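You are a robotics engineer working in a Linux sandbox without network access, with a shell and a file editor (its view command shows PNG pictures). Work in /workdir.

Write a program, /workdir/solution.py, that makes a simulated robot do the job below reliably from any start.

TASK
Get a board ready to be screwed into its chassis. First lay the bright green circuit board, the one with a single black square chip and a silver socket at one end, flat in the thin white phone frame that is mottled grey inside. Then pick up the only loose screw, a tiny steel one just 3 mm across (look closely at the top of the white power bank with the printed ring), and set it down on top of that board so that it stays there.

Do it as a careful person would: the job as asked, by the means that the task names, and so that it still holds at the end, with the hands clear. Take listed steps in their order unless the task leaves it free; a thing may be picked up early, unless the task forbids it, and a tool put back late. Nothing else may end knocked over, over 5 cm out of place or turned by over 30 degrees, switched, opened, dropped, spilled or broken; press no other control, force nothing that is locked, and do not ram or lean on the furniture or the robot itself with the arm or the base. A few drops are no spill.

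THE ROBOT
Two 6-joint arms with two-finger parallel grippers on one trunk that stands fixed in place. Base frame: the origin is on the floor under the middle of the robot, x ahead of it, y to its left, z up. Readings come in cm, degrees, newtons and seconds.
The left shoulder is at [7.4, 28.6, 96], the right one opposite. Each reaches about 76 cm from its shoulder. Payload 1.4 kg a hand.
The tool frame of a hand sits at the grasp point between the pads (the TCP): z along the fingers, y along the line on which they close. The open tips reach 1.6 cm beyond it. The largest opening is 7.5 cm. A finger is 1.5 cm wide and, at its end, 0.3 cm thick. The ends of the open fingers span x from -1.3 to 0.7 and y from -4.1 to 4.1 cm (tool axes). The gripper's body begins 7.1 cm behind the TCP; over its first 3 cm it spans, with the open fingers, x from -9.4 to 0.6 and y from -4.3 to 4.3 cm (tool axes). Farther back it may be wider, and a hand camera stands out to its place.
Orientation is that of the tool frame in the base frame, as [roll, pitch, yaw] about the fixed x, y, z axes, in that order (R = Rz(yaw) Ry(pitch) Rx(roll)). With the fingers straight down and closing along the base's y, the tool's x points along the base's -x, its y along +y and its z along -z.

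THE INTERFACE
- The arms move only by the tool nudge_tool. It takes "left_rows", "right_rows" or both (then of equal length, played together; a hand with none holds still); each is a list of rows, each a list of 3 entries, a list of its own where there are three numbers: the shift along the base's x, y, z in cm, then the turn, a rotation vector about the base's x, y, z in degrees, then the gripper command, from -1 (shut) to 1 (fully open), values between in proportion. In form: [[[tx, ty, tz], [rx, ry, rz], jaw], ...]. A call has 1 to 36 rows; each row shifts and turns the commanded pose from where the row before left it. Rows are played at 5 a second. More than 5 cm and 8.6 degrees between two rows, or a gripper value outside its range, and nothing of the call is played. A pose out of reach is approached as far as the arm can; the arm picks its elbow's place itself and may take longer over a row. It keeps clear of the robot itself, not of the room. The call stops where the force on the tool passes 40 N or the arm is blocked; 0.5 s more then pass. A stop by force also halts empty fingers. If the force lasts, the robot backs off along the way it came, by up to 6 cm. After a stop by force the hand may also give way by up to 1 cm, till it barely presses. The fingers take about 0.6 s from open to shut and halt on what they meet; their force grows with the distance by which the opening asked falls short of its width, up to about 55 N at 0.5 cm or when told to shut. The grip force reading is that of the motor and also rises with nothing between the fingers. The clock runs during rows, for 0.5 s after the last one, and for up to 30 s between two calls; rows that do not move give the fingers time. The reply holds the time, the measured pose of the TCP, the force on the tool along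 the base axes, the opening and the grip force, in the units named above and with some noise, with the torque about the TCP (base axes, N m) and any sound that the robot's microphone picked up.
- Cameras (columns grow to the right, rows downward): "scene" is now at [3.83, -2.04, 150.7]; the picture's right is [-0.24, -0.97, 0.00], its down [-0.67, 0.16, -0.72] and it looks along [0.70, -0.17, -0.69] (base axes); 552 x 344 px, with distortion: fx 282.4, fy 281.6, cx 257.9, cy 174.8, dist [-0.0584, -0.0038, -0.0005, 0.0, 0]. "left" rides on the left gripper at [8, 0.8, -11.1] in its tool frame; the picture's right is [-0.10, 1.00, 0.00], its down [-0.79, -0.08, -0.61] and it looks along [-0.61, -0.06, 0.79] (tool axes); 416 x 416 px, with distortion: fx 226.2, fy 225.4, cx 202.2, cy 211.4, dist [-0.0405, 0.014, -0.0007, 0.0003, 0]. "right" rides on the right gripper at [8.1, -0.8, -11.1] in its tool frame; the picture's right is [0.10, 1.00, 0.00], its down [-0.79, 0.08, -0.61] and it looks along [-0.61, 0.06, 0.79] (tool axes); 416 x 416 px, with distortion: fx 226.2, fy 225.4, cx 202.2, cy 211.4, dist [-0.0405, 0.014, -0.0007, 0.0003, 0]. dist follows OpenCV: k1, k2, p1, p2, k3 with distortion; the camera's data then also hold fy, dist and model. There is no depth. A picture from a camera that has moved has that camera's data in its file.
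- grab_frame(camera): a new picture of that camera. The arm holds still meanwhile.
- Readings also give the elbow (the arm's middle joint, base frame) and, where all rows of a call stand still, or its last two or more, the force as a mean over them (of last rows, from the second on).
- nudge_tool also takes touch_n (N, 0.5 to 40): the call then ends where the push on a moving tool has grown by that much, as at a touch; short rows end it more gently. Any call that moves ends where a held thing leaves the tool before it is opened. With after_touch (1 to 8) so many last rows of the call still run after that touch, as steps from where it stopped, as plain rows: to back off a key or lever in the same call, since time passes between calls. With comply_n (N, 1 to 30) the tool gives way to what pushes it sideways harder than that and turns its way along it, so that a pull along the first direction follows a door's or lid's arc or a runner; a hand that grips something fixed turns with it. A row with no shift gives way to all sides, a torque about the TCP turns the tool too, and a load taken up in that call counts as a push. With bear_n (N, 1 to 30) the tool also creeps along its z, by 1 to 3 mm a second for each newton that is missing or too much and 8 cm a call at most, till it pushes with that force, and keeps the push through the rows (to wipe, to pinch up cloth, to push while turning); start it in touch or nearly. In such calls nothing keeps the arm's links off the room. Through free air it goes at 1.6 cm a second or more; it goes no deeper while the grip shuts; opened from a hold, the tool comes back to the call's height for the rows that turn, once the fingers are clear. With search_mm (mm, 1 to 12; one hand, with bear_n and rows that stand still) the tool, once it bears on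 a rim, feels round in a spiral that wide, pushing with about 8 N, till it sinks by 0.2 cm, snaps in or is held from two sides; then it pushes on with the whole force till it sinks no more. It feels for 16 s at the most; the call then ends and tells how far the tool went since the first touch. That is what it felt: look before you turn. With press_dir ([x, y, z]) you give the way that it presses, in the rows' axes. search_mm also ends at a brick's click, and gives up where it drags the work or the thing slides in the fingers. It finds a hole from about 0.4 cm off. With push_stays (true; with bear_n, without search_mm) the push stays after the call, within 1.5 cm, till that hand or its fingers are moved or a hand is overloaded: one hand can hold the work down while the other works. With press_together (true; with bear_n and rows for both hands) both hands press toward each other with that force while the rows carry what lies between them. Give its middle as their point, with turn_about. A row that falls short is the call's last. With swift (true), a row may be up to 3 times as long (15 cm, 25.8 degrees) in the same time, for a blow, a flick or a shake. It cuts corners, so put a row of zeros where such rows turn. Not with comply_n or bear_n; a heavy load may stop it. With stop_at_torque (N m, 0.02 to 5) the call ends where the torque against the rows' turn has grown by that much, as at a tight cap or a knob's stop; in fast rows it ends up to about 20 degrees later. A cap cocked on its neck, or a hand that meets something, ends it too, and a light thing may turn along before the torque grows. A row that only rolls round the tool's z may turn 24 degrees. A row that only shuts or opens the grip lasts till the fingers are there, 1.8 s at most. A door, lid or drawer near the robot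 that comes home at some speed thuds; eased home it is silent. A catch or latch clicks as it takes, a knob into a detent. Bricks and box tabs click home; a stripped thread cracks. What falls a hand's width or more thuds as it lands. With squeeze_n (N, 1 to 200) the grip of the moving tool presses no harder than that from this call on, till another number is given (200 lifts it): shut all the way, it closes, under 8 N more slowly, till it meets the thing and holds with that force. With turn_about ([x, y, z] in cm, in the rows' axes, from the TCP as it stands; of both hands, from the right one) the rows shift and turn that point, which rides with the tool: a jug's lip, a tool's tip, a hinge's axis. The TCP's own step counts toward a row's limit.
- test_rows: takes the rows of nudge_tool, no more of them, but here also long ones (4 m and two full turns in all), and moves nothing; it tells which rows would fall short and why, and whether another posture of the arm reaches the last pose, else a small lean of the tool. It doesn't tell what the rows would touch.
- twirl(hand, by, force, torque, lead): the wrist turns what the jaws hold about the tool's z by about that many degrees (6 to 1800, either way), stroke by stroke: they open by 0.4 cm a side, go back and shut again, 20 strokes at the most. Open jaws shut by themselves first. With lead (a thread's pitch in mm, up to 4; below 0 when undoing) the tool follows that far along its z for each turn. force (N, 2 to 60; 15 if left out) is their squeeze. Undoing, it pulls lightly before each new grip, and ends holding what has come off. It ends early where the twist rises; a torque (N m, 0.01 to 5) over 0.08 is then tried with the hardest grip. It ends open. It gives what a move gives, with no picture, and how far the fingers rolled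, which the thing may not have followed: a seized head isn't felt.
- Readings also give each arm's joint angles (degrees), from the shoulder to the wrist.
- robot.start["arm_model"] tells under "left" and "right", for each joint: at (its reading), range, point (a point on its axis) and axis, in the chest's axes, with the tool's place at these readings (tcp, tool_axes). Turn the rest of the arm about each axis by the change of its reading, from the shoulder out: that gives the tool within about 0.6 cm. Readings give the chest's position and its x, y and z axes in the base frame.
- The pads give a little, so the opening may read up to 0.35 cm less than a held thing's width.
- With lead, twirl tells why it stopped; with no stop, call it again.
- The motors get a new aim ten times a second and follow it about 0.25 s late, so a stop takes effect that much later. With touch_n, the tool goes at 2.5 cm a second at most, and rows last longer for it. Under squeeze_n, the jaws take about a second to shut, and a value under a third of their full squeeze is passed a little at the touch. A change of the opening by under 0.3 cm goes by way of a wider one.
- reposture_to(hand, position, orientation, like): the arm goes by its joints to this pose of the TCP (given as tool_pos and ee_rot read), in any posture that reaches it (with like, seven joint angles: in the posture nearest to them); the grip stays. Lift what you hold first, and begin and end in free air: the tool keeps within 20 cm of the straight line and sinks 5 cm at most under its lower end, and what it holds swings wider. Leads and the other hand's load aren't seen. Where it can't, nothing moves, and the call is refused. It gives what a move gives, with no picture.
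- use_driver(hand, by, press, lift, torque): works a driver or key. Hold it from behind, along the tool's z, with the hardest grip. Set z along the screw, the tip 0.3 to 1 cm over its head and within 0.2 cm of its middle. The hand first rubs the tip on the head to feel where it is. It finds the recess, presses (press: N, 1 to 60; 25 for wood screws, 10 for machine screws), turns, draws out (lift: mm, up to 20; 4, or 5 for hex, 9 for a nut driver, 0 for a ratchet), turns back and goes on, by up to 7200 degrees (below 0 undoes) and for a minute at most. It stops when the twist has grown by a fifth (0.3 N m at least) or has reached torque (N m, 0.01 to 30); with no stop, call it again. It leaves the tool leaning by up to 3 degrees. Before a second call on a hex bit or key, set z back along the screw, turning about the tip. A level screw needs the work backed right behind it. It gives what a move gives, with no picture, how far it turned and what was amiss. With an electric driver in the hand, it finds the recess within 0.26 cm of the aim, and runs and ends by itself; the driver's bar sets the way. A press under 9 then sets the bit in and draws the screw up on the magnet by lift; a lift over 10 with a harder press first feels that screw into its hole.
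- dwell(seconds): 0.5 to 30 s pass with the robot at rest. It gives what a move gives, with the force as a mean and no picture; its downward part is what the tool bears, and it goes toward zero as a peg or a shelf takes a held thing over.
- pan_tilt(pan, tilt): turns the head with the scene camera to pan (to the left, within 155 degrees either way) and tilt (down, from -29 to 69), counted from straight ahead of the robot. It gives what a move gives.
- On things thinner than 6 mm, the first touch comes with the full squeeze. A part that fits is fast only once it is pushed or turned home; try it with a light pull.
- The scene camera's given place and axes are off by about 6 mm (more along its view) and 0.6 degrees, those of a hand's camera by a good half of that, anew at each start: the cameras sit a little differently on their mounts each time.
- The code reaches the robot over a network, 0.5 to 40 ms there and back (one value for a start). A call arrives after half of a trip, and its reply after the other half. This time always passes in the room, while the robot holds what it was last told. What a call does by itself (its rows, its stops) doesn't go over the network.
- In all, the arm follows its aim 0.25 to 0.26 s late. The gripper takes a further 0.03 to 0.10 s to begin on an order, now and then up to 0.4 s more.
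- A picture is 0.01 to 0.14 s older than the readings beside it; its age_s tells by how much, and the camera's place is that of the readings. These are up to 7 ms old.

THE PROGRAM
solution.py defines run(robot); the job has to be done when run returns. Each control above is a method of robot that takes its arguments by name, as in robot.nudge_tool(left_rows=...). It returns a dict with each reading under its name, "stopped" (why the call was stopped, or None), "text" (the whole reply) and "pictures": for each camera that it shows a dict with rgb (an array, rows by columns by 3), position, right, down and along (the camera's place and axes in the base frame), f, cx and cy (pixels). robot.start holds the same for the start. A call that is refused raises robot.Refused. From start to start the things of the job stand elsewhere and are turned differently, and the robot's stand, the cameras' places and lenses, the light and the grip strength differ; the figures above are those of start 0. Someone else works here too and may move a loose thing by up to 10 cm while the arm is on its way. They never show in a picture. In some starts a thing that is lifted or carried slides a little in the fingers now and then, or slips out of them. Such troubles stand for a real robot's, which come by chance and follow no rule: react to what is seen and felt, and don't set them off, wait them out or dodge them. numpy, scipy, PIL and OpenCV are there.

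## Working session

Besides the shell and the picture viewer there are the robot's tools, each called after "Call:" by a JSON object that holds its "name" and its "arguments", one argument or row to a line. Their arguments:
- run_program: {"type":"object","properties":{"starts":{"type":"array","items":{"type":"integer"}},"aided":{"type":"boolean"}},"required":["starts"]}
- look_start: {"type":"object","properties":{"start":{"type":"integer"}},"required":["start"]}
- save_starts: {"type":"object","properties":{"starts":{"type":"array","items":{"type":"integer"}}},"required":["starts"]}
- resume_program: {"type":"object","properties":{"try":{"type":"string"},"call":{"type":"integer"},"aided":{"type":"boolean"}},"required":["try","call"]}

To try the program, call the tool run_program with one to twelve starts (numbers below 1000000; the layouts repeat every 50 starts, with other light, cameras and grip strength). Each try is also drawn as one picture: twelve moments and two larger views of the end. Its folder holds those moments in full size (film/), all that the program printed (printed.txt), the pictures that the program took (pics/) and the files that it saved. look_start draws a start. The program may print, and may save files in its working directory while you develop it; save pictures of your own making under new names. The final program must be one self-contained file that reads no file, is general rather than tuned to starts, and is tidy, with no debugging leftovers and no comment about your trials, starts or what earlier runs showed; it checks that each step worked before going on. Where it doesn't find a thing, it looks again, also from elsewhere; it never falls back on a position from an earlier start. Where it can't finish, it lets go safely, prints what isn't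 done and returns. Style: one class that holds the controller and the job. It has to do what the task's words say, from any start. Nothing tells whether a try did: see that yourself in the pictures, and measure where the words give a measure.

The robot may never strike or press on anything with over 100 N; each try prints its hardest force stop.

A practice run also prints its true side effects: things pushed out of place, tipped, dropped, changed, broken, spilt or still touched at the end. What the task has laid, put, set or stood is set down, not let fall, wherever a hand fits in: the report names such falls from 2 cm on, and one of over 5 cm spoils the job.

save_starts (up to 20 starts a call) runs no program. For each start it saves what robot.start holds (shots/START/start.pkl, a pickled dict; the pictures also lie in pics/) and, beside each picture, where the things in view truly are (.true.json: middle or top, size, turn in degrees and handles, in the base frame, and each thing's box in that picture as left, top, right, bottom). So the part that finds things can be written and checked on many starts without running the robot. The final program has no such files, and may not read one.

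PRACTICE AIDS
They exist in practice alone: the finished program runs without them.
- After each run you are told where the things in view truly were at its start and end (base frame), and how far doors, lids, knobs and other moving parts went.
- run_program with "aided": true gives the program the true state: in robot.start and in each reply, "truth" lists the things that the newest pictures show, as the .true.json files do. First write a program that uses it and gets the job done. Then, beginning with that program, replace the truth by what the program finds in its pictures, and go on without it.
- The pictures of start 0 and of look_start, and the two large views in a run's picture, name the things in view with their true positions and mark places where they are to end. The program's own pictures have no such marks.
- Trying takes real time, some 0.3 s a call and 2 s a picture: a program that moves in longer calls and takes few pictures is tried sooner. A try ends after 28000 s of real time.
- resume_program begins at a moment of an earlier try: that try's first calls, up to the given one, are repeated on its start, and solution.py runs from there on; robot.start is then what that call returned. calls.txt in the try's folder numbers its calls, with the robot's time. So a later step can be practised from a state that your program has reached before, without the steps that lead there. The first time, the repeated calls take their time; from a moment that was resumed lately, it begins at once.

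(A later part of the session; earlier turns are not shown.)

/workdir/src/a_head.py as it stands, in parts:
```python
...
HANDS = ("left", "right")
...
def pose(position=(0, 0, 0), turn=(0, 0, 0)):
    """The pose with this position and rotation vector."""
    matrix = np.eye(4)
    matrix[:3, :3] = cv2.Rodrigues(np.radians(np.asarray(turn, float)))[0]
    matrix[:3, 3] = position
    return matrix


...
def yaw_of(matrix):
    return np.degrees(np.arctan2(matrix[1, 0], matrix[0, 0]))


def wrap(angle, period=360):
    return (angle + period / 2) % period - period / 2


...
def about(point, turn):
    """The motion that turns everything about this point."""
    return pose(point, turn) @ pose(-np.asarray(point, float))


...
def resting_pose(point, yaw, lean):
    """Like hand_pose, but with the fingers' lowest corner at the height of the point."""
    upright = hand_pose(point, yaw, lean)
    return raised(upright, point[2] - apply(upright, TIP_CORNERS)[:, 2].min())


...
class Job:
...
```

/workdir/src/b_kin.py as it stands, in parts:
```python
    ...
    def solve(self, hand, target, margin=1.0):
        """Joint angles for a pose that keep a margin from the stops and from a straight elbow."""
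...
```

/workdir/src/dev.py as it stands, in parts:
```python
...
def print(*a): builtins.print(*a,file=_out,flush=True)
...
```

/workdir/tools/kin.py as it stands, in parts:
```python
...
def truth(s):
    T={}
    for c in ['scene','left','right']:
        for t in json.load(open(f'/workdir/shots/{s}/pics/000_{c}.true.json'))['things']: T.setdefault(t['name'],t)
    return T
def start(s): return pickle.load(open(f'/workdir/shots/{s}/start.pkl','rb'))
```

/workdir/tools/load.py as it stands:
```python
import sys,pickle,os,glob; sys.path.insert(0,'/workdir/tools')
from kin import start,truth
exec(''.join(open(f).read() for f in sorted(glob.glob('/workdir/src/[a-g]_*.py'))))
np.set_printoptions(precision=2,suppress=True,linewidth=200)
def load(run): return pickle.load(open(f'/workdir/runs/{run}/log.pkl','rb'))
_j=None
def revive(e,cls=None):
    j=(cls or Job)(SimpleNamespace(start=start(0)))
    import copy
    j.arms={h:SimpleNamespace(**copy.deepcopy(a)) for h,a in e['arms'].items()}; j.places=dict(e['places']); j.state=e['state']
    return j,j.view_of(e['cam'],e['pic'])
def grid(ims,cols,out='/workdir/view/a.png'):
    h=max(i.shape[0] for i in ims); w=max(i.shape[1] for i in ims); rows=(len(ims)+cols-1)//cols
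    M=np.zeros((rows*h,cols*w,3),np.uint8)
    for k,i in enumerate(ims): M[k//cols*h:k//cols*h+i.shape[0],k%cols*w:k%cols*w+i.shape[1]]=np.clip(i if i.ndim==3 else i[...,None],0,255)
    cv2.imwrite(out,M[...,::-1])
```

```bash
cd /workdir && cat /tmp/reg.py; echo ------; cat /tmp/common.py; ls /tmp/*.py; ls runs
```

```text
exec(open('/workdir/tools/load.py').read())
CELL=0.04
def gauss(a,s): return cv2.GaussianBlur(a.astype(np.float32),(0,0),s/CELL)
class J(Job):
    def plan_of(self, view, place, points):
        px=self.project(view,apply(place,points))
        known=self.sample(view.free,px)>0.99
        px=px.astype(np.float32)
        rgb=cv2.remap(view.rgb,px[...,0],px[...,1],cv2.INTER_CUBIC,borderMode=cv2.BORDER_REPLICATE)
        return SimpleNamespace(rgb=rgb,shade=np.log(np.clip(rgb.mean(-1),0,None)+40),known=known,eye=apply(inverse(place),view.camera[:3,3]))
    @staticmethod
    def marks(plan,known,fine,coarse):
        m=lambda s: gauss(plan.shade*known,s)/(gauss(known,s)+1e-6)
        return (m(fine)-m(coarse))*known
    def align(self,view,place,points,ref):
        for blur in (0.4,0.4,0.4,0.2,0.2,0.2,0.1,0.1,0.1,0.07,0.07,0.07):
            plan=self.plan_of(view,place,points); known=plan.known&ref.known
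            a,b=self.marks(plan,known,blur,3*blur),self.marks(ref,known,blur,3*blur)
            use=cv2.erode(known.astype(np.uint8),np.ones((5,5)))>0
            gy,gx=np.gradient((a+b)/2,CELL); ray=points-plan.eye
            g=np.stack([gx,gy,-(gx*ray[...,0]+gy*ray[...,1])/ray[...,2]],-1)[use]
            A=np.c_[np.cross(points[use],g),g,-b[use]]; r=(b-a)[use]
            w=1/(1+(r/(2*r.std()))**2)
            damp=np.diag([30,30,3,0,0,.3,0])*(g**2).sum()*1e-3
            d=np.linalg.solve(A.T@(A*w[:,None])+damp,A.T@(w*r))
            place=place@pose(d[3:6],np.degrees(d[:3]))
        return place,np.corrcoef(a[use],b[use])[0,1]
u,w=np.meshgrid(np.arange(-9.1,9.1,CELL),np.arange(-3.6,3.6,CELL)); PTS=np.stack([u,w,0*u],-1)
------
CELL=0.04
def gauss(a,s): return cv2.GaussianBlur(a.astype(np.float32),(0,0),s/CELL)
u,w=np.meshgrid(np.arange(-9.1,9.1,CELL),np.arange(-3.6,3.6,CELL)); PTS=np.stack([u,w,0*u],-1)
class J(Dev):
    def plan_of(self, view, place, points):
        px=self.project(view,apply(place,points))
        known=self.sample(view.free,px)>0.99
        px=px.astype(np.float32)
        rgb=cv2.remap(view.rgb,px[...,0],px[...,1],cv2.INTER_CUBIC,borderMode=cv2.BORDER_REPLICATE)
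        return SimpleNamespace(rgb=rgb,shade=np.log(np.clip(rgb.mean(-1),0,None)+40),known=known,eye=apply(inverse(place),view.camera[:3,3]))
    @staticmethod
    def marks(plan,known,fine,coarse):
        m=lambda s: gauss(plan.shade*known,s)/(gauss(known,s)+1e-6)
        return (m(fine)-m(coarse))*known
    def align(self,view,place,points,ref):
        for blur in (0.4,0.4,0.4,0.2,0.2,0.2,0.1,0.1,0.1,0.07,0.07,0.07):
            plan=self.plan_of(view,place,points); known=plan.known&ref.known
            a,b=self.marks(plan,known,blur,3*blur),self.marks(ref,known,blur,3*blur)
            use=cv2.erode(known.astype(np.uint8),np.ones((5,5)))>0
            gy,gx=np.gradient((a+b)/2,CELL); ray=points-plan.eye
            g=np.stack([gx,gy,-(gx*ray[...,0]+gy*ray[...,1])/ray[...,2]],-1)[use]
            A=np.c_[np.cross(points[use],g),g,-b[use]]; r=(b-a)[use]
            w=1/(1+(r/(2*r.std()))**2)
            damp=np.diag([30,30,3,0,0,.3,0])*(g**2).sum()*1e-3
            d=np.linalg.solve(A.T@(A*w[:,None])+damp,A.T@(w*r))
            place=place@pose(d[3:6],np.degrees(d[:3]))
        return place,np.corrcoef(a[use],b[use])[0,1]
    def track(j,h,ref,rel):
        v=j.look(h); j.spot(v,BANK); Q,cc=j.align(v,raised(j.places['power bank'],1.8),PTS,ref)
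        if 'tiny loose screw' in j.truth:
            c=np.array(j.truth['tiny loose screw']['centre'])-j.bank; rel[:]=[c[1],-c[0],0]
        S=apply(Q,rel); return v,S,cc
    def swung(j,h,P,height):
        q=j.solve(h,P); tip,jac=j.forward(h,q); q[1]+=np.degrees(height/jac[2,1]); return j.forward(h,q)[0]
    def land(j,h,T):
        j.settle(h,j.swung(h,T,0.5)); a=j.arms[h]
        j.play(h,[j.swung(h,a.aim,-1.6)],speed=2); j.say(h,'pressed')
        j.play(h,[j.reading(h)]); j.say(h,'relaxed')
    def pick(j,h,ref,rel,yaw,lean,xs):
        def G(S):
            T=hand_pose(S,yaw,lean); low=min(apply(T,[[.6,0,0],[-.46,0,0]])[:,2])-S[2]
            d=apply(T,[xs,0,0])-S
            return pose([-d[0],-d[1],-low])@T
        j.set_jaw(h,2.0)
        S=apply(raised(j.places['power bank'],1.8),rel)
        if not j.travel(h,raised(G(S),3.5)): print('unreachable')
        for z in (1.5,):
            v,S,cc=j.track(h,ref,rel); print('S',S,cc); j.travel(h,raised(G(S),z))
        v,S,cc=j.track(h,ref,rel); T=G(S)
        for k in range(4):
            j.land(h,T); v,S,cc=j.track(h,ref,rel)
            low=min(apply(v.hand,[[.6,0,0],[-.46,0,0]])[:,2]); eye=v.camera[:3,3]
            S2=eye+(S-eye)*(low-eye[2])/(S[2]-eye[2]); loc=apply(inverse(v.hand),S2)
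            print('gap by vision %.2f'%(low-S[2]),'screw in tool',apply(inverse(v.hand),S),loc,'cc %.2f'%cc,'rel',rel)
            err=(v.hand[:3,:3]@(loc-[xs,0,loc[2]]))*[1,1,0]
            if k==3 or abs(loc[0]-xs)<0.15 and abs(loc[1])<0.3: break
            T=pose(err)@T
            j.play(h,[j.swung(h,j.arms[h].aim,1.2)])
        j.set_jaw(h,0.9); j.say(h,'0.9'); j.look(h)
        j.set_jaw(h,0,squeeze_n=SQ); j.say(h,'shut'); j.look(h); j.tell('loose screw')
        j.play(h,[j.swung(h,j.arms[h].aim,3)],speed=4); j.say(h,'lifted'); j.look(h); j.tell('loose screw')
    def put(j,h,p,yaw,lean):
        T=hand_pose(p,yaw,lean); T=raised(T,p[2]-min(apply(T,[[.6,0,0],[-.46,0,0]])[:,2]))
        print(j.travel(h,raised(T,2.5),8)); j.say(h,'over'); j.look(h); j.tell('loose screw')
        j.land(h,T); j.look(h); j.tell('loose screw')
        j.set_jaw(h,1.2); j.say(h,'opened'); j.look(h); j.tell('loose screw')
        j.play(h,[j.swung(h,j.arms[h].aim,3)],speed=4); j.look(h); j.tell('loose screw')
    def overview(j,h='left'):
        b=j.places['power bank'][:3,3]
        for k in range(2):
            j.travel(h,hand_pose(b+[1.5,0,8.5],0,20)); v=j.look(h); j.spot(v,BANK); b=j.places['power bank'][:3,3]
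        j.bank=np.array(j.truth['wireless power bank']['centre'])
        return j.plan_of(v,raised(j.places['power bank'],1.8),PTS)
/tmp/common.py
/tmp/e.py
/tmp/f.py
/tmp/f2.py
/tmp/f3.py
/tmp/f4.py
/tmp/f5.py
/tmp/p.py
/tmp/r.py
/tmp/reg.py
/tmp/s.py
/tmp/t.py
/tmp/t1.py
/tmp/t2.py
/tmp/x.py
/tmp/z.py
003_start0
004_start0
005_start0
005_start5
006_start5
007_start0
007_start1
007_start2
007_start5
008_start0
008_start3
008_start8
008_start9
009_start5
010_start9
011_start9
012_start0
012_start2
013_start1
014_start2
014_start4
015_start0
015_start1
015_start7
016_start0
016_start1
016_start10
016_start7
017_start0
017_start1
017_start10
017_start13
017_start19
017_start24
018_start0
019_start1
019_start24
020_start10
020_start2
```

View /workdir/start0/pics/000_scene.png

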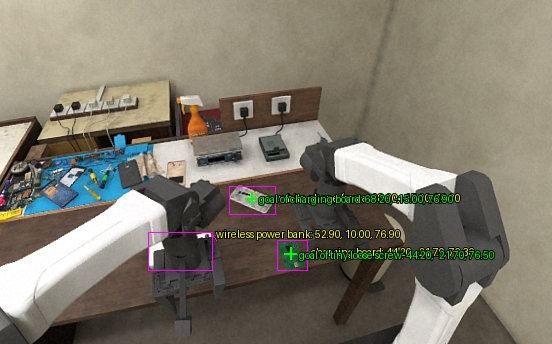

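```bash
cd /workdir && cat tools/kin.py | head -30; python3 - <<'E'
exec(open('/workdir/tools/load.py').read())
t=truth(0)
for k,v in t.items(): print(k,v)
for s in range(40):
    t=truth(s); print(s,len(t),[k for k in t if k not in ('charging board','white phone frame','wireless power bank','tiny loose screw')])
E
```

```text
import numpy as np, pickle, json, os
from scipy.spatial.transform import Rotation as Rot
def rv(v): return Rot.from_rotvec(v,degrees=True).as_matrix()
DOWN=np.diag([-1.,1,-1])
Rz=lambda a: rv([0,0,a]); Ry=lambda a: rv([0,a,0]); Rx=lambda a: rv([a,0,0])
def rod(a,t):
    K=np.array([[0,-a[2],a[1]],[a[2],0,-a[0]],[-a[1],a[0],0]]); return np.eye(3)+np.sin(t)*K+(1-np.cos(t))*K@K
class Arm:
    def __init__(s,start,h):
        m=start['arm_model'][h]; k=[0,1,3,4,5,6]
        s.at=np.array(m['at'])[k]; s.rng=np.array(m['range'])[k]
        s.pt=np.array(m['point'])[k]+start['chest position']; s.ax=np.array(m['axis'])[k]; s.ax/=np.linalg.norm(s.ax,axis=1)[:,None]
        s.tcp=np.array(m['tcp'])+start['chest position']; s.R=Rot.from_matrix(np.array(m['tool_axes']).T).as_matrix()
    def fk(s,q):
        R=np.eye(3); t=np.zeros(3); A=[];P=[]
        for i in range(6):
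            A.append(R@s.ax[i]); P.append(R@s.pt[i]+t)
            r=rod(s.ax[i],np.radians(q[i]-s.at[i])); t=t+R@(s.pt[i]-r@s.pt[i]); R=R@r
        p=R@s.tcp+t; A=np.array(A);P=np.array(P)
        return p,R@s.R,np.vstack([np.cross(A,p-P).T,A.T])
    def ik(s,p,R,q0=None,lo=None,hi=None):
        q=s.at.copy() if q0 is None else q0.copy()
        lo=s.rng[:,0]+3; hi=s.rng[:,1]-3; lo[2]=24
        W=np.array([1,1,1,20,20,20.])
        for it in range(40):
            pp,RR,J=s.fk(q); e=np.r_[p-pp,Rot.from_matrix(R@RR.T).as_rotvec()]*W
            if np.linalg.norm(e)<0.03: return q
            J=J*W[:,None]; d=np.degrees(np.linalg.solve(J.T@J+1*np.eye(6),J.T@e)); d*=min(1,25/np.abs(d).max())
            q=np.clip(q+d,lo,hi)
        return None
charging board {'name': 'charging board', 'centre': [44.2, -21.7, 76.3], 'size': [9.0, 6.0, 0.6], 'yaw': -178.0, 'tilt': 0, 'foot_top_z': [76.0, 76.6], 'box': [277, 240, 307, 270]}
white phone frame {'name': 'white phone frame', 'centre': [68.2, -15.0, 76.3], 'size': [14.8, 7.2, 0.6], 'yaw': 47.0, 'tilt': 0, 'foot_top_z': [76.0, 76.6], 'box': [229, 186, 275, 214]}
wireless power bank {'name': 'wireless power bank', 'centre': [52.9, 10.0, 76.9], 'size': [8.0, 19.0, 1.8], 'yaw': 0.0, 'tilt': 0, 'foot_top_z': [76.0, 77.8], 'box': [148, 232, 212, 270]}
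power bank button {'name': 'power bank button', 'centre': [55.4, 1.9, 77.9], 'handles': [[55.4, 1.9, 78.0]], 'moves': 'slides', 'axis': [0.0, 0.0, -1.0], 'now': -0.0, 'shut_open': [0.0, 0.2]}
0 4 ['power bank button']
1 6 ['power bank button', 'red opened phone', 'gold back cover']
2 4 ['power bank button']
3 5 ['power bank button', 'red opened phone']
4 4 ['power bank button']
5 5 ['power bank button', 'red opened phone']
6 4 ['power bank button']
7 4 ['power bank button']
8 5 ['power bank button', 'red opened phone']
9 4 ['red opened phone']
10 4 ['power bank button']
11 5 ['power bank button', 'red opened phone']
12 4 ['power bank button']
13 5 ['power bank button', 'red opened phone']
14 6 ['power bank button', 'red opened phone', 'hot plate dial']
15 4 ['power bank button']
16 5 ['power bank button', 'red opened phone']
17 4 ['power bank button']
18 5 ['power bank button', 'red opened phone']
19 5 ['power bank button', 'red opened phone']
20 5 ['power bank button', 'red opened phone']
21 6 ['power bank button', 'red opened phone', 'hot plate dial']
22 5 ['power bank button', 'red opened phone']
23 4 ['power bank button']
24 5 ['power bank button', 'red opened phone']
25 5 ['power bank button', 'red opened phone']
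26 5 ['power bank button', 'red opened phone']
27 5 ['power bank button', 'red opened phone']
28 5 ['power bank button', 'red opened phone']
29 4 ['power bank button']
30 5 ['power bank button', 'red opened phone']
31 5 ['power bank button', 'red opened phone']
32 5 ['power bank button', 'red opened phone']
33 5 ['power bank button', 'red opened phone']
34 5 ['power bank button', 'red opened phone']
35 5 ['power bank button', 'red opened phone']
36 5 ['power bank button', 'red opened phone']
37 4 ['power bank button']
38 5 ['power bank button', 'red opened phone']
39 4 ['power bank button']
```

```bash
cd /workdir && cat > /tmp/pl.py <<'E'
exec(open('/workdir/tools/load.py').read())
import time
def P(t): return pose((*t['centre'][:2],76),(0,0,t['yaw']))
def best(j,hand,B,F,grips,rolls=(0,),alongs=(0,),m=(4,5)):
    out=None
    for lean in range(0,46,3):
        for name,yaw,pt in grips:
            g=resting_pose(pt,yaw,lean)
            q=j.solve(hand,B@g,m[0])
            if q is None: continue
            for roll in rolls:
              for al in alongs:
                for flip in (0,180):
                    q2=j.solve(hand,F@pose((0,0,.6),(0,0,flip))@pose((al,0,0))@g,m[1])
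                    if q2 is not None: return (lean,name,yaw,flip,al,int(q[2]),int(q2[2]))
    return None
sock=[('s',y,(3.8,0,.16)) for y in (90,-90,0,180)]
for s in range(40):
    t=truth(s); j=Job(SimpleNamespace(start=start(s)))
    B,F=P(t['charging board']),P(t['white phone frame'])
    R=lambda h,M: np.linalg.norm(M[:2,3]-j.arms[h].points[0,:2])
    print(s,'B',B[:2,3],int(yaw_of(B)),'F',F[:2,3],int(yaw_of(F)),'R %d %d | L %d %d'%(R('right',B),R('right',F),R('left',B),R('left',F)),best(j,'right',B,F,sock),best(j,'left',B,F,sock))
E
time python3 /tmp/pl.py
```

```text
0 B [ 44.2 -21.7] -178 F [ 68.2 -15. ] 47 R 39 63 | L 64 76 (33, 's', 180, 180, 0, 139, 34) None
1 B [37.3 -7.1] -167 F [53.7 -0.2] -36 R 38 56 | L 48 56 (18, 's', -90, 180, 0, 116, 44) (12, 's', 180, 180, 0, 72, 41)
2 B [ 43.8 -22.4] 109 F [56. -8.] 145 R 38 54 | L 64 62 (12, 's', -90, 0, 0, 106, 39) (30, 's', 180, 0, 0, 36, 55)
3 B [ 49.6 -23.9] 64 F [55.8 -5.2] 153 R 44 55 | L 69 60 (15, 's', -90, 0, 0, 81, 42) None
4 B [ 53.5 -16.9] -58 F [62.5 -3.6] -16 R 49 62 | L 66 65 None None
5 B [ 49.2 -19.9] 150 F [56.6 -4.7] -165 R 44 56 | L 66 61 (12, 's', 180, 0, 0, 94, 39) (36, 's', 180, 0, 0, 44, 37)
6 B [ 47.6 -18.7] -64 F [64.8 -8.8] -108 R 43 62 | L 64 70 (33, 's', 90, 0, 0, 115, 41) None
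7 B [ 58.9 -24.5] 177 F [67.5 -8.5] 86 R 53 65 | L 75 72 None None
8 B [ 40.8 -30. ] -29 F [ 43.8 -10.6] 44 R 34 42 | L 69 55 (0, 's', 90, 0, 0, 96, 78) None
9 B [41.1 -3.6] -122 F [65.4  0. ] -23 R 43 66 | L 48 66 None None
10 B [ 42.5 -17.8] 171 F [69.4 -8.6] -107 R 38 66 | L 60 74 None None
11 B [ 36.4 -16.1] -80 F [ 57.6 -11. ] 105 R 33 54 | L 55 65 (15, 's', 90, 180, 0, 125, 33) None
12 B [ 52.3 -21.3] 74 F [ 68.  -17.9] 133 R 47 63 | L 69 78 (33, 's', -90, 0, 0, 97, 36) None
13 B [ 48.6 -29.5] -152 F [66.5 -6.5] 87 R 42 64 | L 73 70 (39, 's', 90, 180, 0, 116, 44) None
14 B [35.  -4.8] -161 F [48. -2.] -90 R 38 50 | L 45 52 (0, 's', 90, 0, 0, 117, 35) (3, 's', 180, 180, 0, 79, 34)
15 B [ 45.3 -24. ] -169 F [ 62.8 -11.7] -98 R 39 59 | L 66 70 (24, 's', 90, 0, 0, 109, 36) None
16 B [ 48.8 -27.4] -178 F [ 50.9 -15.2] 175 R 42 47 | L 71 63 (0, 's', 90, 0, 0, 100, 89) None
17 B [ 44.1 -17. ] -114 F [57.1 -2.7] 150 R 40 57 | L 60 60 (30, 's', 180, 0, 0, 119, 38) None
18 B [ 44.6 -25.3] -117 F [ 58.4 -10.8] -4 R 38 55 | L 67 66 (0, 's', 90, 180, 0, 94, 50) None
19 B [ 39.3 -29.7] 34 F [ 62.9 -11.8] -86 R 33 59 | L 68 70 (30, 's', -90, 180, 0, 119, 38) None
20 B [ 44.5 -17.5] 77 F [57.2 -7.6] -116 R 40 55 | L 61 63 (30, 's', 0, 180, 0, 104, 41) (36, 's', -90, 180, 0, 58, 44)
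21 B [36.4 -8.7] -123 F [48. -7.] -90 R 37 47 | L 49 55 (0, 's', 90, 0, 0, 110, 53) (30, 's', 90, 0, 0, 90, 37)
22 B [ 35.3 -13.2] -11 F [53.5 -5.1] 18 R 33 53 | L 52 59 (0, 's', 90, 180, 0, 99, 58) (36, 's', -90, 0, 0, 68, 35)
23 B [ 40.5 -29.1] -76 F [ 54.9 -15.8] 111 R 34 50 | L 68 66 (0, 's', 0, 0, 0, 106, 48) None
24 B [ 37.6 -15.4] -170 F [ 61.6 -11.4] -66 R 34 58 | L 55 69 (24, 's', -90, 180, 0, 126, 39) None
25 B [ 36.  -20.6] 142 F [41.7 -6.8] -23 R 31 42 | L 58 51 (0, 's', -90, 180, 0, 117, 81) (18, 's', 180, 180, 0, 40, 81)
26 B [ 37.4 -21.1] 78 F [50.2 -6. ] 161 R 32 50 | L 59 56 (0, 's', -90, 0, 0, 102, 45) (27, 's', 180, 0, 0, 39, 73)
27 B [ 56.  -27.9] 62 F [ 57.9 -12.9] -10 R 50 54 | L 76 67 (9, 's', -90, 180, 0, 34, 42) None
28 B [ 43.9 -26.6] 20 F [ 60.8 -11.9] -158 R 38 57 | L 68 68 (30, 's', 0, 180, 0, 118, 34) None
29 B [ 46.3 -14.5] 179 F [ 64.1 -10.8] -9 R 43 61 | L 60 71 (24, 's', 180, 180, 0, 116, 36) None
30 B [ 44.9 -29.5] 121 F [53.  -9.2] -173 R 38 51 | L 71 61 (0, 's', -90, 0, 0, 93, 58) (45, 's', 180, 0, 0, 39, 59)
31 B [ 40.1 -16.1] 1 F [57.7 -8. ] -169 R 36 56 | L 57 64 (0, 's', 90, 0, 0, 90, 41) None
32 B [ 49.2 -20.9] -121 F [ 66.7 -10.3] -6 R 44 63 | L 66 72 (30, 's', 180, 180, 0, 109, 36) None
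33 B [ 39.7 -22. ] 89 F [47.7 -6.1] 22 R 34 48 | L 61 55 (0, 's', -90, 0, 0, 97, 43) (27, 's', 180, 180, 0, 32, 49)
34 B [ 45.4 -20. ] 54 F [59.3 -0.8] -165 R 40 60 | L 63 61 (39, 's', 0, 180, 0, 117, 40) None
35 B [ 33.9 -26.2] -77 F [ 58.6 -11.3] -78 R 28 55 | L 62 66 (18, 's', 90, 0, 0, 138, 41) None
36 B [ 50.2 -22.5] 41 F [57.7 -9.1] 156 R 44 55 | L 68 64 (12, 's', -90, 0, 0, 67, 33) None
37 B [ 42.6 -24. ] -94 F [50.6 -9.9] -167 R 37 48 | L 65 59 (0, 's', 90, 0, 0, 94, 81) None
38 B [ 38.8 -21.3] 22 F [ 56.5 -11. ] -59 R 33 53 | L 60 65 (12, 's', -90, 180, 0, 104, 33) None
39 B [ 39.  -25.5] -140 F [44.1 -7.2] -93 R 33 44 | L 64 53 (0, 's', 90, 0, 0, 118, 73) (39, 's', 90, 0, 0, 31, 71)
real	0m10.115s
user	0m9.852s
sys	0m0.170s
```

```bash
cd /workdir && cat > /tmp/pl.py <<'E'
exec(open('/workdir/tools/load.py').read())
import time
from multiprocessing import Pool
def P(t): return pose((*t['centre'][:2],76),(0,0,t['yaw']))
def seat(F,yaw,flip,al,tilt):
    f=pose(turn=(0,0,yaw))[:3,:3]
    return F@pose((0,0,.6),(0,0,flip))@pose((al,0,0))@about(-f[:,0]*[4.5,3,0],-tilt*f[:,1])
def best(j,hand,B,F,m=(4,5)):
    opts=sorted((tilt*(1 if yaw%180 else 1.5)+0.3*lean+3*abs(al),lean,tilt,yaw,al) for lean in range(0,41,6) for tilt in range(0,31,4) for yaw in (0,90,180,270) for al in (0,-1.2) if lean+tilt<=48)
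    pk={}; bestc=np.inf; out=None
    for c,lean,tilt,yaw,al in opts:
        if c>=bestc: break
        g=resting_pose((3.8,0,.16),yaw,lean)
        if (lean,yaw) not in pk: pk[lean,yaw]=j.solve(hand,B@g,m[0])
        q=pk[lean,yaw]
        if q is None: continue
        for flip in (0,180):
            q2=j.solve(hand,seat(F,yaw,flip,al,tilt)@g,m[1])
            if q2 is not None:
                cc=c+0.4*max(0,50-q[2])+0.4*max(0,45-q2[2])
                if cc<bestc: bestc=cc; out=dict(c=round(cc),lean=lean,tilt=tilt,yaw=yaw,al=al,flip=flip,e=(int(q[2]),int(q2[2])))
    return out
def one(s):
    t=truth(s); j=Job(SimpleNamespace(start=start(s)))
    B,F=P(t['charging board']),P(t['white phone frame'])
    r=best(j,'right',B,F)
    rng=np.random.default_rng(s); bad=[]
    for k in range(8):
        a=rng.uniform(0,1); p=B[:3,3]*(1-a)+a*F[:3,3]; y=yaw_of(B)+a*wrap(yaw_of(F)-yaw_of(B),180)+rng.normal()*10
        if best(j,'right',pose(p,(0,0,y)),F) is None: bad.append(round(a,2))
    return s,r,bad
with Pool(os.cpu_count()) as p:
    for r in p.imap(one,range(40)): print(*r)
E
nproc; time python3 /tmp/pl.py
```

```text
2
0 {'c': 11, 'lean': 36, 'tilt': 0, 'yaw': 180, 'al': 0, 'flip': 180, 'e': (142, 44)} []
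1 {'c': 6, 'lean': 18, 'tilt': 0, 'yaw': 270, 'al': 0, 'flip': 180, 'e': (116, 44)} []
2 {'c': 5, 'lean': 18, 'tilt': 0, 'yaw': 180, 'al': 0, 'flip': 0, 'e': (102, 46)} []
3 {'c': 5, 'lean': 18, 'tilt': 0, 'yaw': 270, 'al': 0, 'flip': 0, 'e': (85, 51)} []
4 {'c': 33, 'lean': 36, 'tilt': 12, 'yaw': 0, 'al': 0, 'flip': 0, 'e': (70, 33)} [0.94, 0.98, 0.8, 0.87, 0.9, 0.98]
5 {'c': 5, 'lean': 18, 'tilt': 0, 'yaw': 180, 'al': 0, 'flip': 0, 'e': (100, 58)} []
6 {'c': 11, 'lean': 36, 'tilt': 0, 'yaw': 90, 'al': 0, 'flip': 0, 'e': (119, 49)} []
7 {'c': 22, 'lean': 30, 'tilt': 8, 'yaw': 90, 'al': 0, 'flip': 180, 'e': (41, 39)} []
8 {'c': 0, 'lean': 0, 'tilt': 0, 'yaw': 0, 'al': 0, 'flip': 0, 'e': (90, 51)} []
9 None [0.87, 0.86, 0.01, 0.98]
10 None [0.96, 0.83]
11 {'c': 5, 'lean': 18, 'tilt': 0, 'yaw': 90, 'al': 0, 'flip': 180, 'e': (128, 46)} []
12 {'c': 11, 'lean': 36, 'tilt': 0, 'yaw': 270, 'al': 0, 'flip': 0, 'e': (100, 47)} []
13 {'c': 15, 'lean': 36, 'tilt': 4, 'yaw': 90, 'al': 0, 'flip': 180, 'e': (114, 47)} []
14 {'c': 0, 'lean': 0, 'tilt': 0, 'yaw': 180, 'al': 0, 'flip': 0, 'e': (100, 48)} []
15 {'c': 9, 'lean': 30, 'tilt': 0, 'yaw': 90, 'al': 0, 'flip': 0, 'e': (108, 56)} []
16 {'c': 0, 'lean': 0, 'tilt': 0, 'yaw': 90, 'al': 0, 'flip': 0, 'e': (100, 89)} []
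17 {'c': 11, 'lean': 36, 'tilt': 0, 'yaw': 90, 'al': 0, 'flip': 180, 'e': (129, 50)} []
18 {'c': 0, 'lean': 0, 'tilt': 0, 'yaw': 90, 'al': 0, 'flip': 180, 'e': (94, 50)} []
19 {'c': 11, 'lean': 36, 'tilt': 0, 'yaw': 270, 'al': 0, 'flip': 180, 'e': (122, 56)} []
20 {'c': 11, 'lean': 30, 'tilt': 0, 'yaw': 0, 'al': 0, 'flip': 180, 'e': (104, 41)} []
21 {'c': 0, 'lean': 0, 'tilt': 0, 'yaw': 90, 'al': 0, 'flip': 0, 'e': (110, 53)} []
22 {'c': 0, 'lean': 0, 'tilt': 0, 'yaw': 90, 'al': 0, 'flip': 180, 'e': (99, 58)} []
23 {'c': 0, 'lean': 0, 'tilt': 0, 'yaw': 0, 'al': 0, 'flip': 0, 'e': (106, 48)} []
24 {'c': 9, 'lean': 30, 'tilt': 0, 'yaw': 270, 'al': 0, 'flip': 180, 'e': (127, 58)} []
25 {'c': 0, 'lean': 0, 'tilt': 0, 'yaw': 0, 'al': 0, 'flip': 0, 'e': (132, 67)} []
26 {'c': 0, 'lean': 0, 'tilt': 0, 'yaw': 270, 'al': 0, 'flip': 0, 'e': (102, 45)} []
27 {'c': 5, 'lean': 12, 'tilt': 0, 'yaw': 270, 'al': 0, 'flip': 180, 'e': (45, 48)} []
28 {'c': 11, 'lean': 36, 'tilt': 0, 'yaw': 0, 'al': 0, 'flip': 180, 'e': (125, 55)} []
29 {'c': 9, 'lean': 30, 'tilt': 0, 'yaw': 180, 'al': 0, 'flip': 180, 'e': (122, 54)} []
30 {'c': 0, 'lean': 0, 'tilt': 0, 'yaw': 270, 'al': 0, 'flip': 0, 'e': (93, 58)} []
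31 {'c': 1, 'lean': 0, 'tilt': 0, 'yaw': 90, 'al': 0, 'flip': 0, 'e': (90, 41)} []
32 {'c': 11, 'lean': 36, 'tilt': 0, 'yaw': 180, 'al': 0, 'flip': 180, 'e': (113, 55)} []
33 {'c': 0, 'lean': 0, 'tilt': 0, 'yaw': 180, 'al': 0, 'flip': 180, 'e': (114, 62)} []
34 {'c': 17, 'lean': 36, 'tilt': 0, 'yaw': 0, 'al': -1.2, 'flip': 180, 'e': (114, 39)} []
35 {'c': 7, 'lean': 18, 'tilt': 0, 'yaw': 90, 'al': 0, 'flip': 0, 'e': (138, 41)} []
36 {'c': 5, 'lean': 18, 'tilt': 0, 'yaw': 270, 'al': 0, 'flip': 0, 'e': (73, 51)} []
37 {'c': 0, 'lean': 0, 'tilt': 0, 'yaw': 90, 'al': 0, 'flip': 0, 'e': (94, 81)} []
38 {'c': 5, 'lean': 18, 'tilt': 0, 'yaw': 90, 'al': 0, 'flip': 0, 'e': (102, 46)} []
39 {'c': 0, 'lean': 0, 'tilt': 0, 'yaw': 90, 'al': 0, 'flip': 0, 'e': (118, 73)} []
real	0m21.112s
user	0m38.844s
sys	0m0.348s
```

```bash
cd /workdir && cat > /tmp/pl.py <<'E'
exec(open('/workdir/tools/load.py').read())
import time
from multiprocessing import Pool
def P(t): return pose((*t['centre'][:2],76),(0,0,t['yaw']))
def seat(F,flip,al,roll):
    return F@pose((0,0,.6),(0,0,flip))@pose((al,0,0))@about((0,-np.sign(roll)*3,0),(roll,0,0))
G=[('s',y,(3.8,0,.16),0) for y in (0,90,180,270)]+[('e',y,(x,0,0),5) for y in (0,180) for x in (-3,0,3)]
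def best(j,hands,B,F,m=(4,5)):
    opts=sorted((abs(roll)+0.3*lean+3*abs(al)+g[3],lean,roll,g,al,h) for lean in range(0,43,6) for roll in range(-30,31,5) for g in G for al in (0,-1.2,1.2) for h in hands if not(g[1]%180 and lean+abs(roll)>48))
    pk={}; bestc=np.inf; out=None
    for c,lean,roll,gg,al,h in opts:
        if c>=bestc: break
        g=resting_pose(gg[2],gg[1],lean)
        if (lean,gg,h) not in pk: pk[lean,gg,h]=j.solve(h,B@g,m[0])
        q=pk[lean,gg,h]
        if q is None: continue
        for flip in (0,180):
            T=seat(F,flip,al,roll)@g
            q2=j.solve(h,T,m[1])
            if q2 is not None:
                cc=c+0.4*max(0,50-q[2])+0.4*max(0,45-q2[2])
                if cc<bestc: bestc=cc; out=dict(h=h,c=round(cc),lean=lean,roll=roll,g=gg[:3],al=al,flip=flip,e=(int(q[2]),int(q2[2])))
    return out
def one(s):
    t=truth(s); j=Job(SimpleNamespace(start=start(s)))
    B,F=P(t['charging board']),P(t['white phone frame'])
    r=best(j,HANDS,B,F)
    rng=np.random.default_rng(s); bad=[]
    for k in range(8):
        a=rng.uniform(0,1); p=B[:3,3]*(1-a)+a*F[:3,3]; y=yaw_of(B)+a*wrap(yaw_of(F)-yaw_of(B),180)+rng.normal()*10
        if best(j,HANDS,pose(p,(0,0,y)),F) is None: bad.append(round(a,2))
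    return s,r,bad
with Pool(os.cpu_count()) as p:
    for r in p.imap(one,[0,4,6,7,9,10,12,13,17,19,32,34]): print(*r)
E
time python3 /tmp/pl.py
```

```text
0 {'h': 'right', 'c': 11, 'lean': 36, 'roll': 0, 'g': ('s', 180, (3.8, 0, 0.16)), 'al': 0, 'flip': 180, 'e': (142, 44)} []
4 {'h': 'right', 'c': 17, 'lean': 36, 'roll': 0, 'g': ('e', 0, (-3, 0, 0)), 'al': 0, 'flip': 0, 'e': (71, 41)} []
6 {'h': 'right', 'c': 11, 'lean': 36, 'roll': 0, 'g': ('s', 90, (3.8, 0, 0.16)), 'al': 0, 'flip': 0, 'e': (119, 49)} []
7 {'h': 'right', 'c': 21, 'lean': 42, 'roll': -5, 'g': ('s', 270, (3.8, 0, 0.16)), 'al': 0, 'flip': 0, 'e': (62, 35)} []
9 {'h': 'left', 'c': 18, 'lean': 42, 'roll': 0, 'g': ('e', 0, (-3, 0, 0)), 'al': 0, 'flip': 0, 'e': (67, 58)} []
10 {'h': 'right', 'c': 30, 'lean': 42, 'roll': 15, 'g': ('s', 180, (3.8, 0, 0.16)), 'al': 0, 'flip': 0, 'e': (143, 38)} [0.96]
12 {'h': 'right', 'c': 11, 'lean': 36, 'roll': 0, 'g': ('s', 270, (3.8, 0, 0.16)), 'al': 0, 'flip': 0, 'e': (100, 47)} []
13 {'h': 'right', 'c': 13, 'lean': 42, 'roll': 0, 'g': ('s', 90, (3.8, 0, 0.16)), 'al': 0, 'flip': 180, 'e': (117, 53)} []
17 {'h': 'right', 'c': 11, 'lean': 36, 'roll': 0, 'g': ('s', 90, (3.8, 0, 0.16)), 'al': 0, 'flip': 180, 'e': (129, 50)} []
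19 {'h': 'right', 'c': 11, 'lean': 36, 'roll': 0, 'g': ('s', 270, (3.8, 0, 0.16)), 'al': 0, 'flip': 180, 'e': (122, 56)} []
32 {'h': 'right', 'c': 11, 'lean': 36, 'roll': 0, 'g': ('s', 180, (3.8, 0, 0.16)), 'al': 0, 'flip': 180, 'e': (113, 55)} []
34 {'h': 'right', 'c': 13, 'lean': 42, 'roll': 0, 'g': ('s', 0, (3.8, 0, 0.16)), 'al': 0, 'flip': 180, 'e': (119, 50)} []
real	0m40.752s
user	1m12.277s
sys	0m0.193s
```

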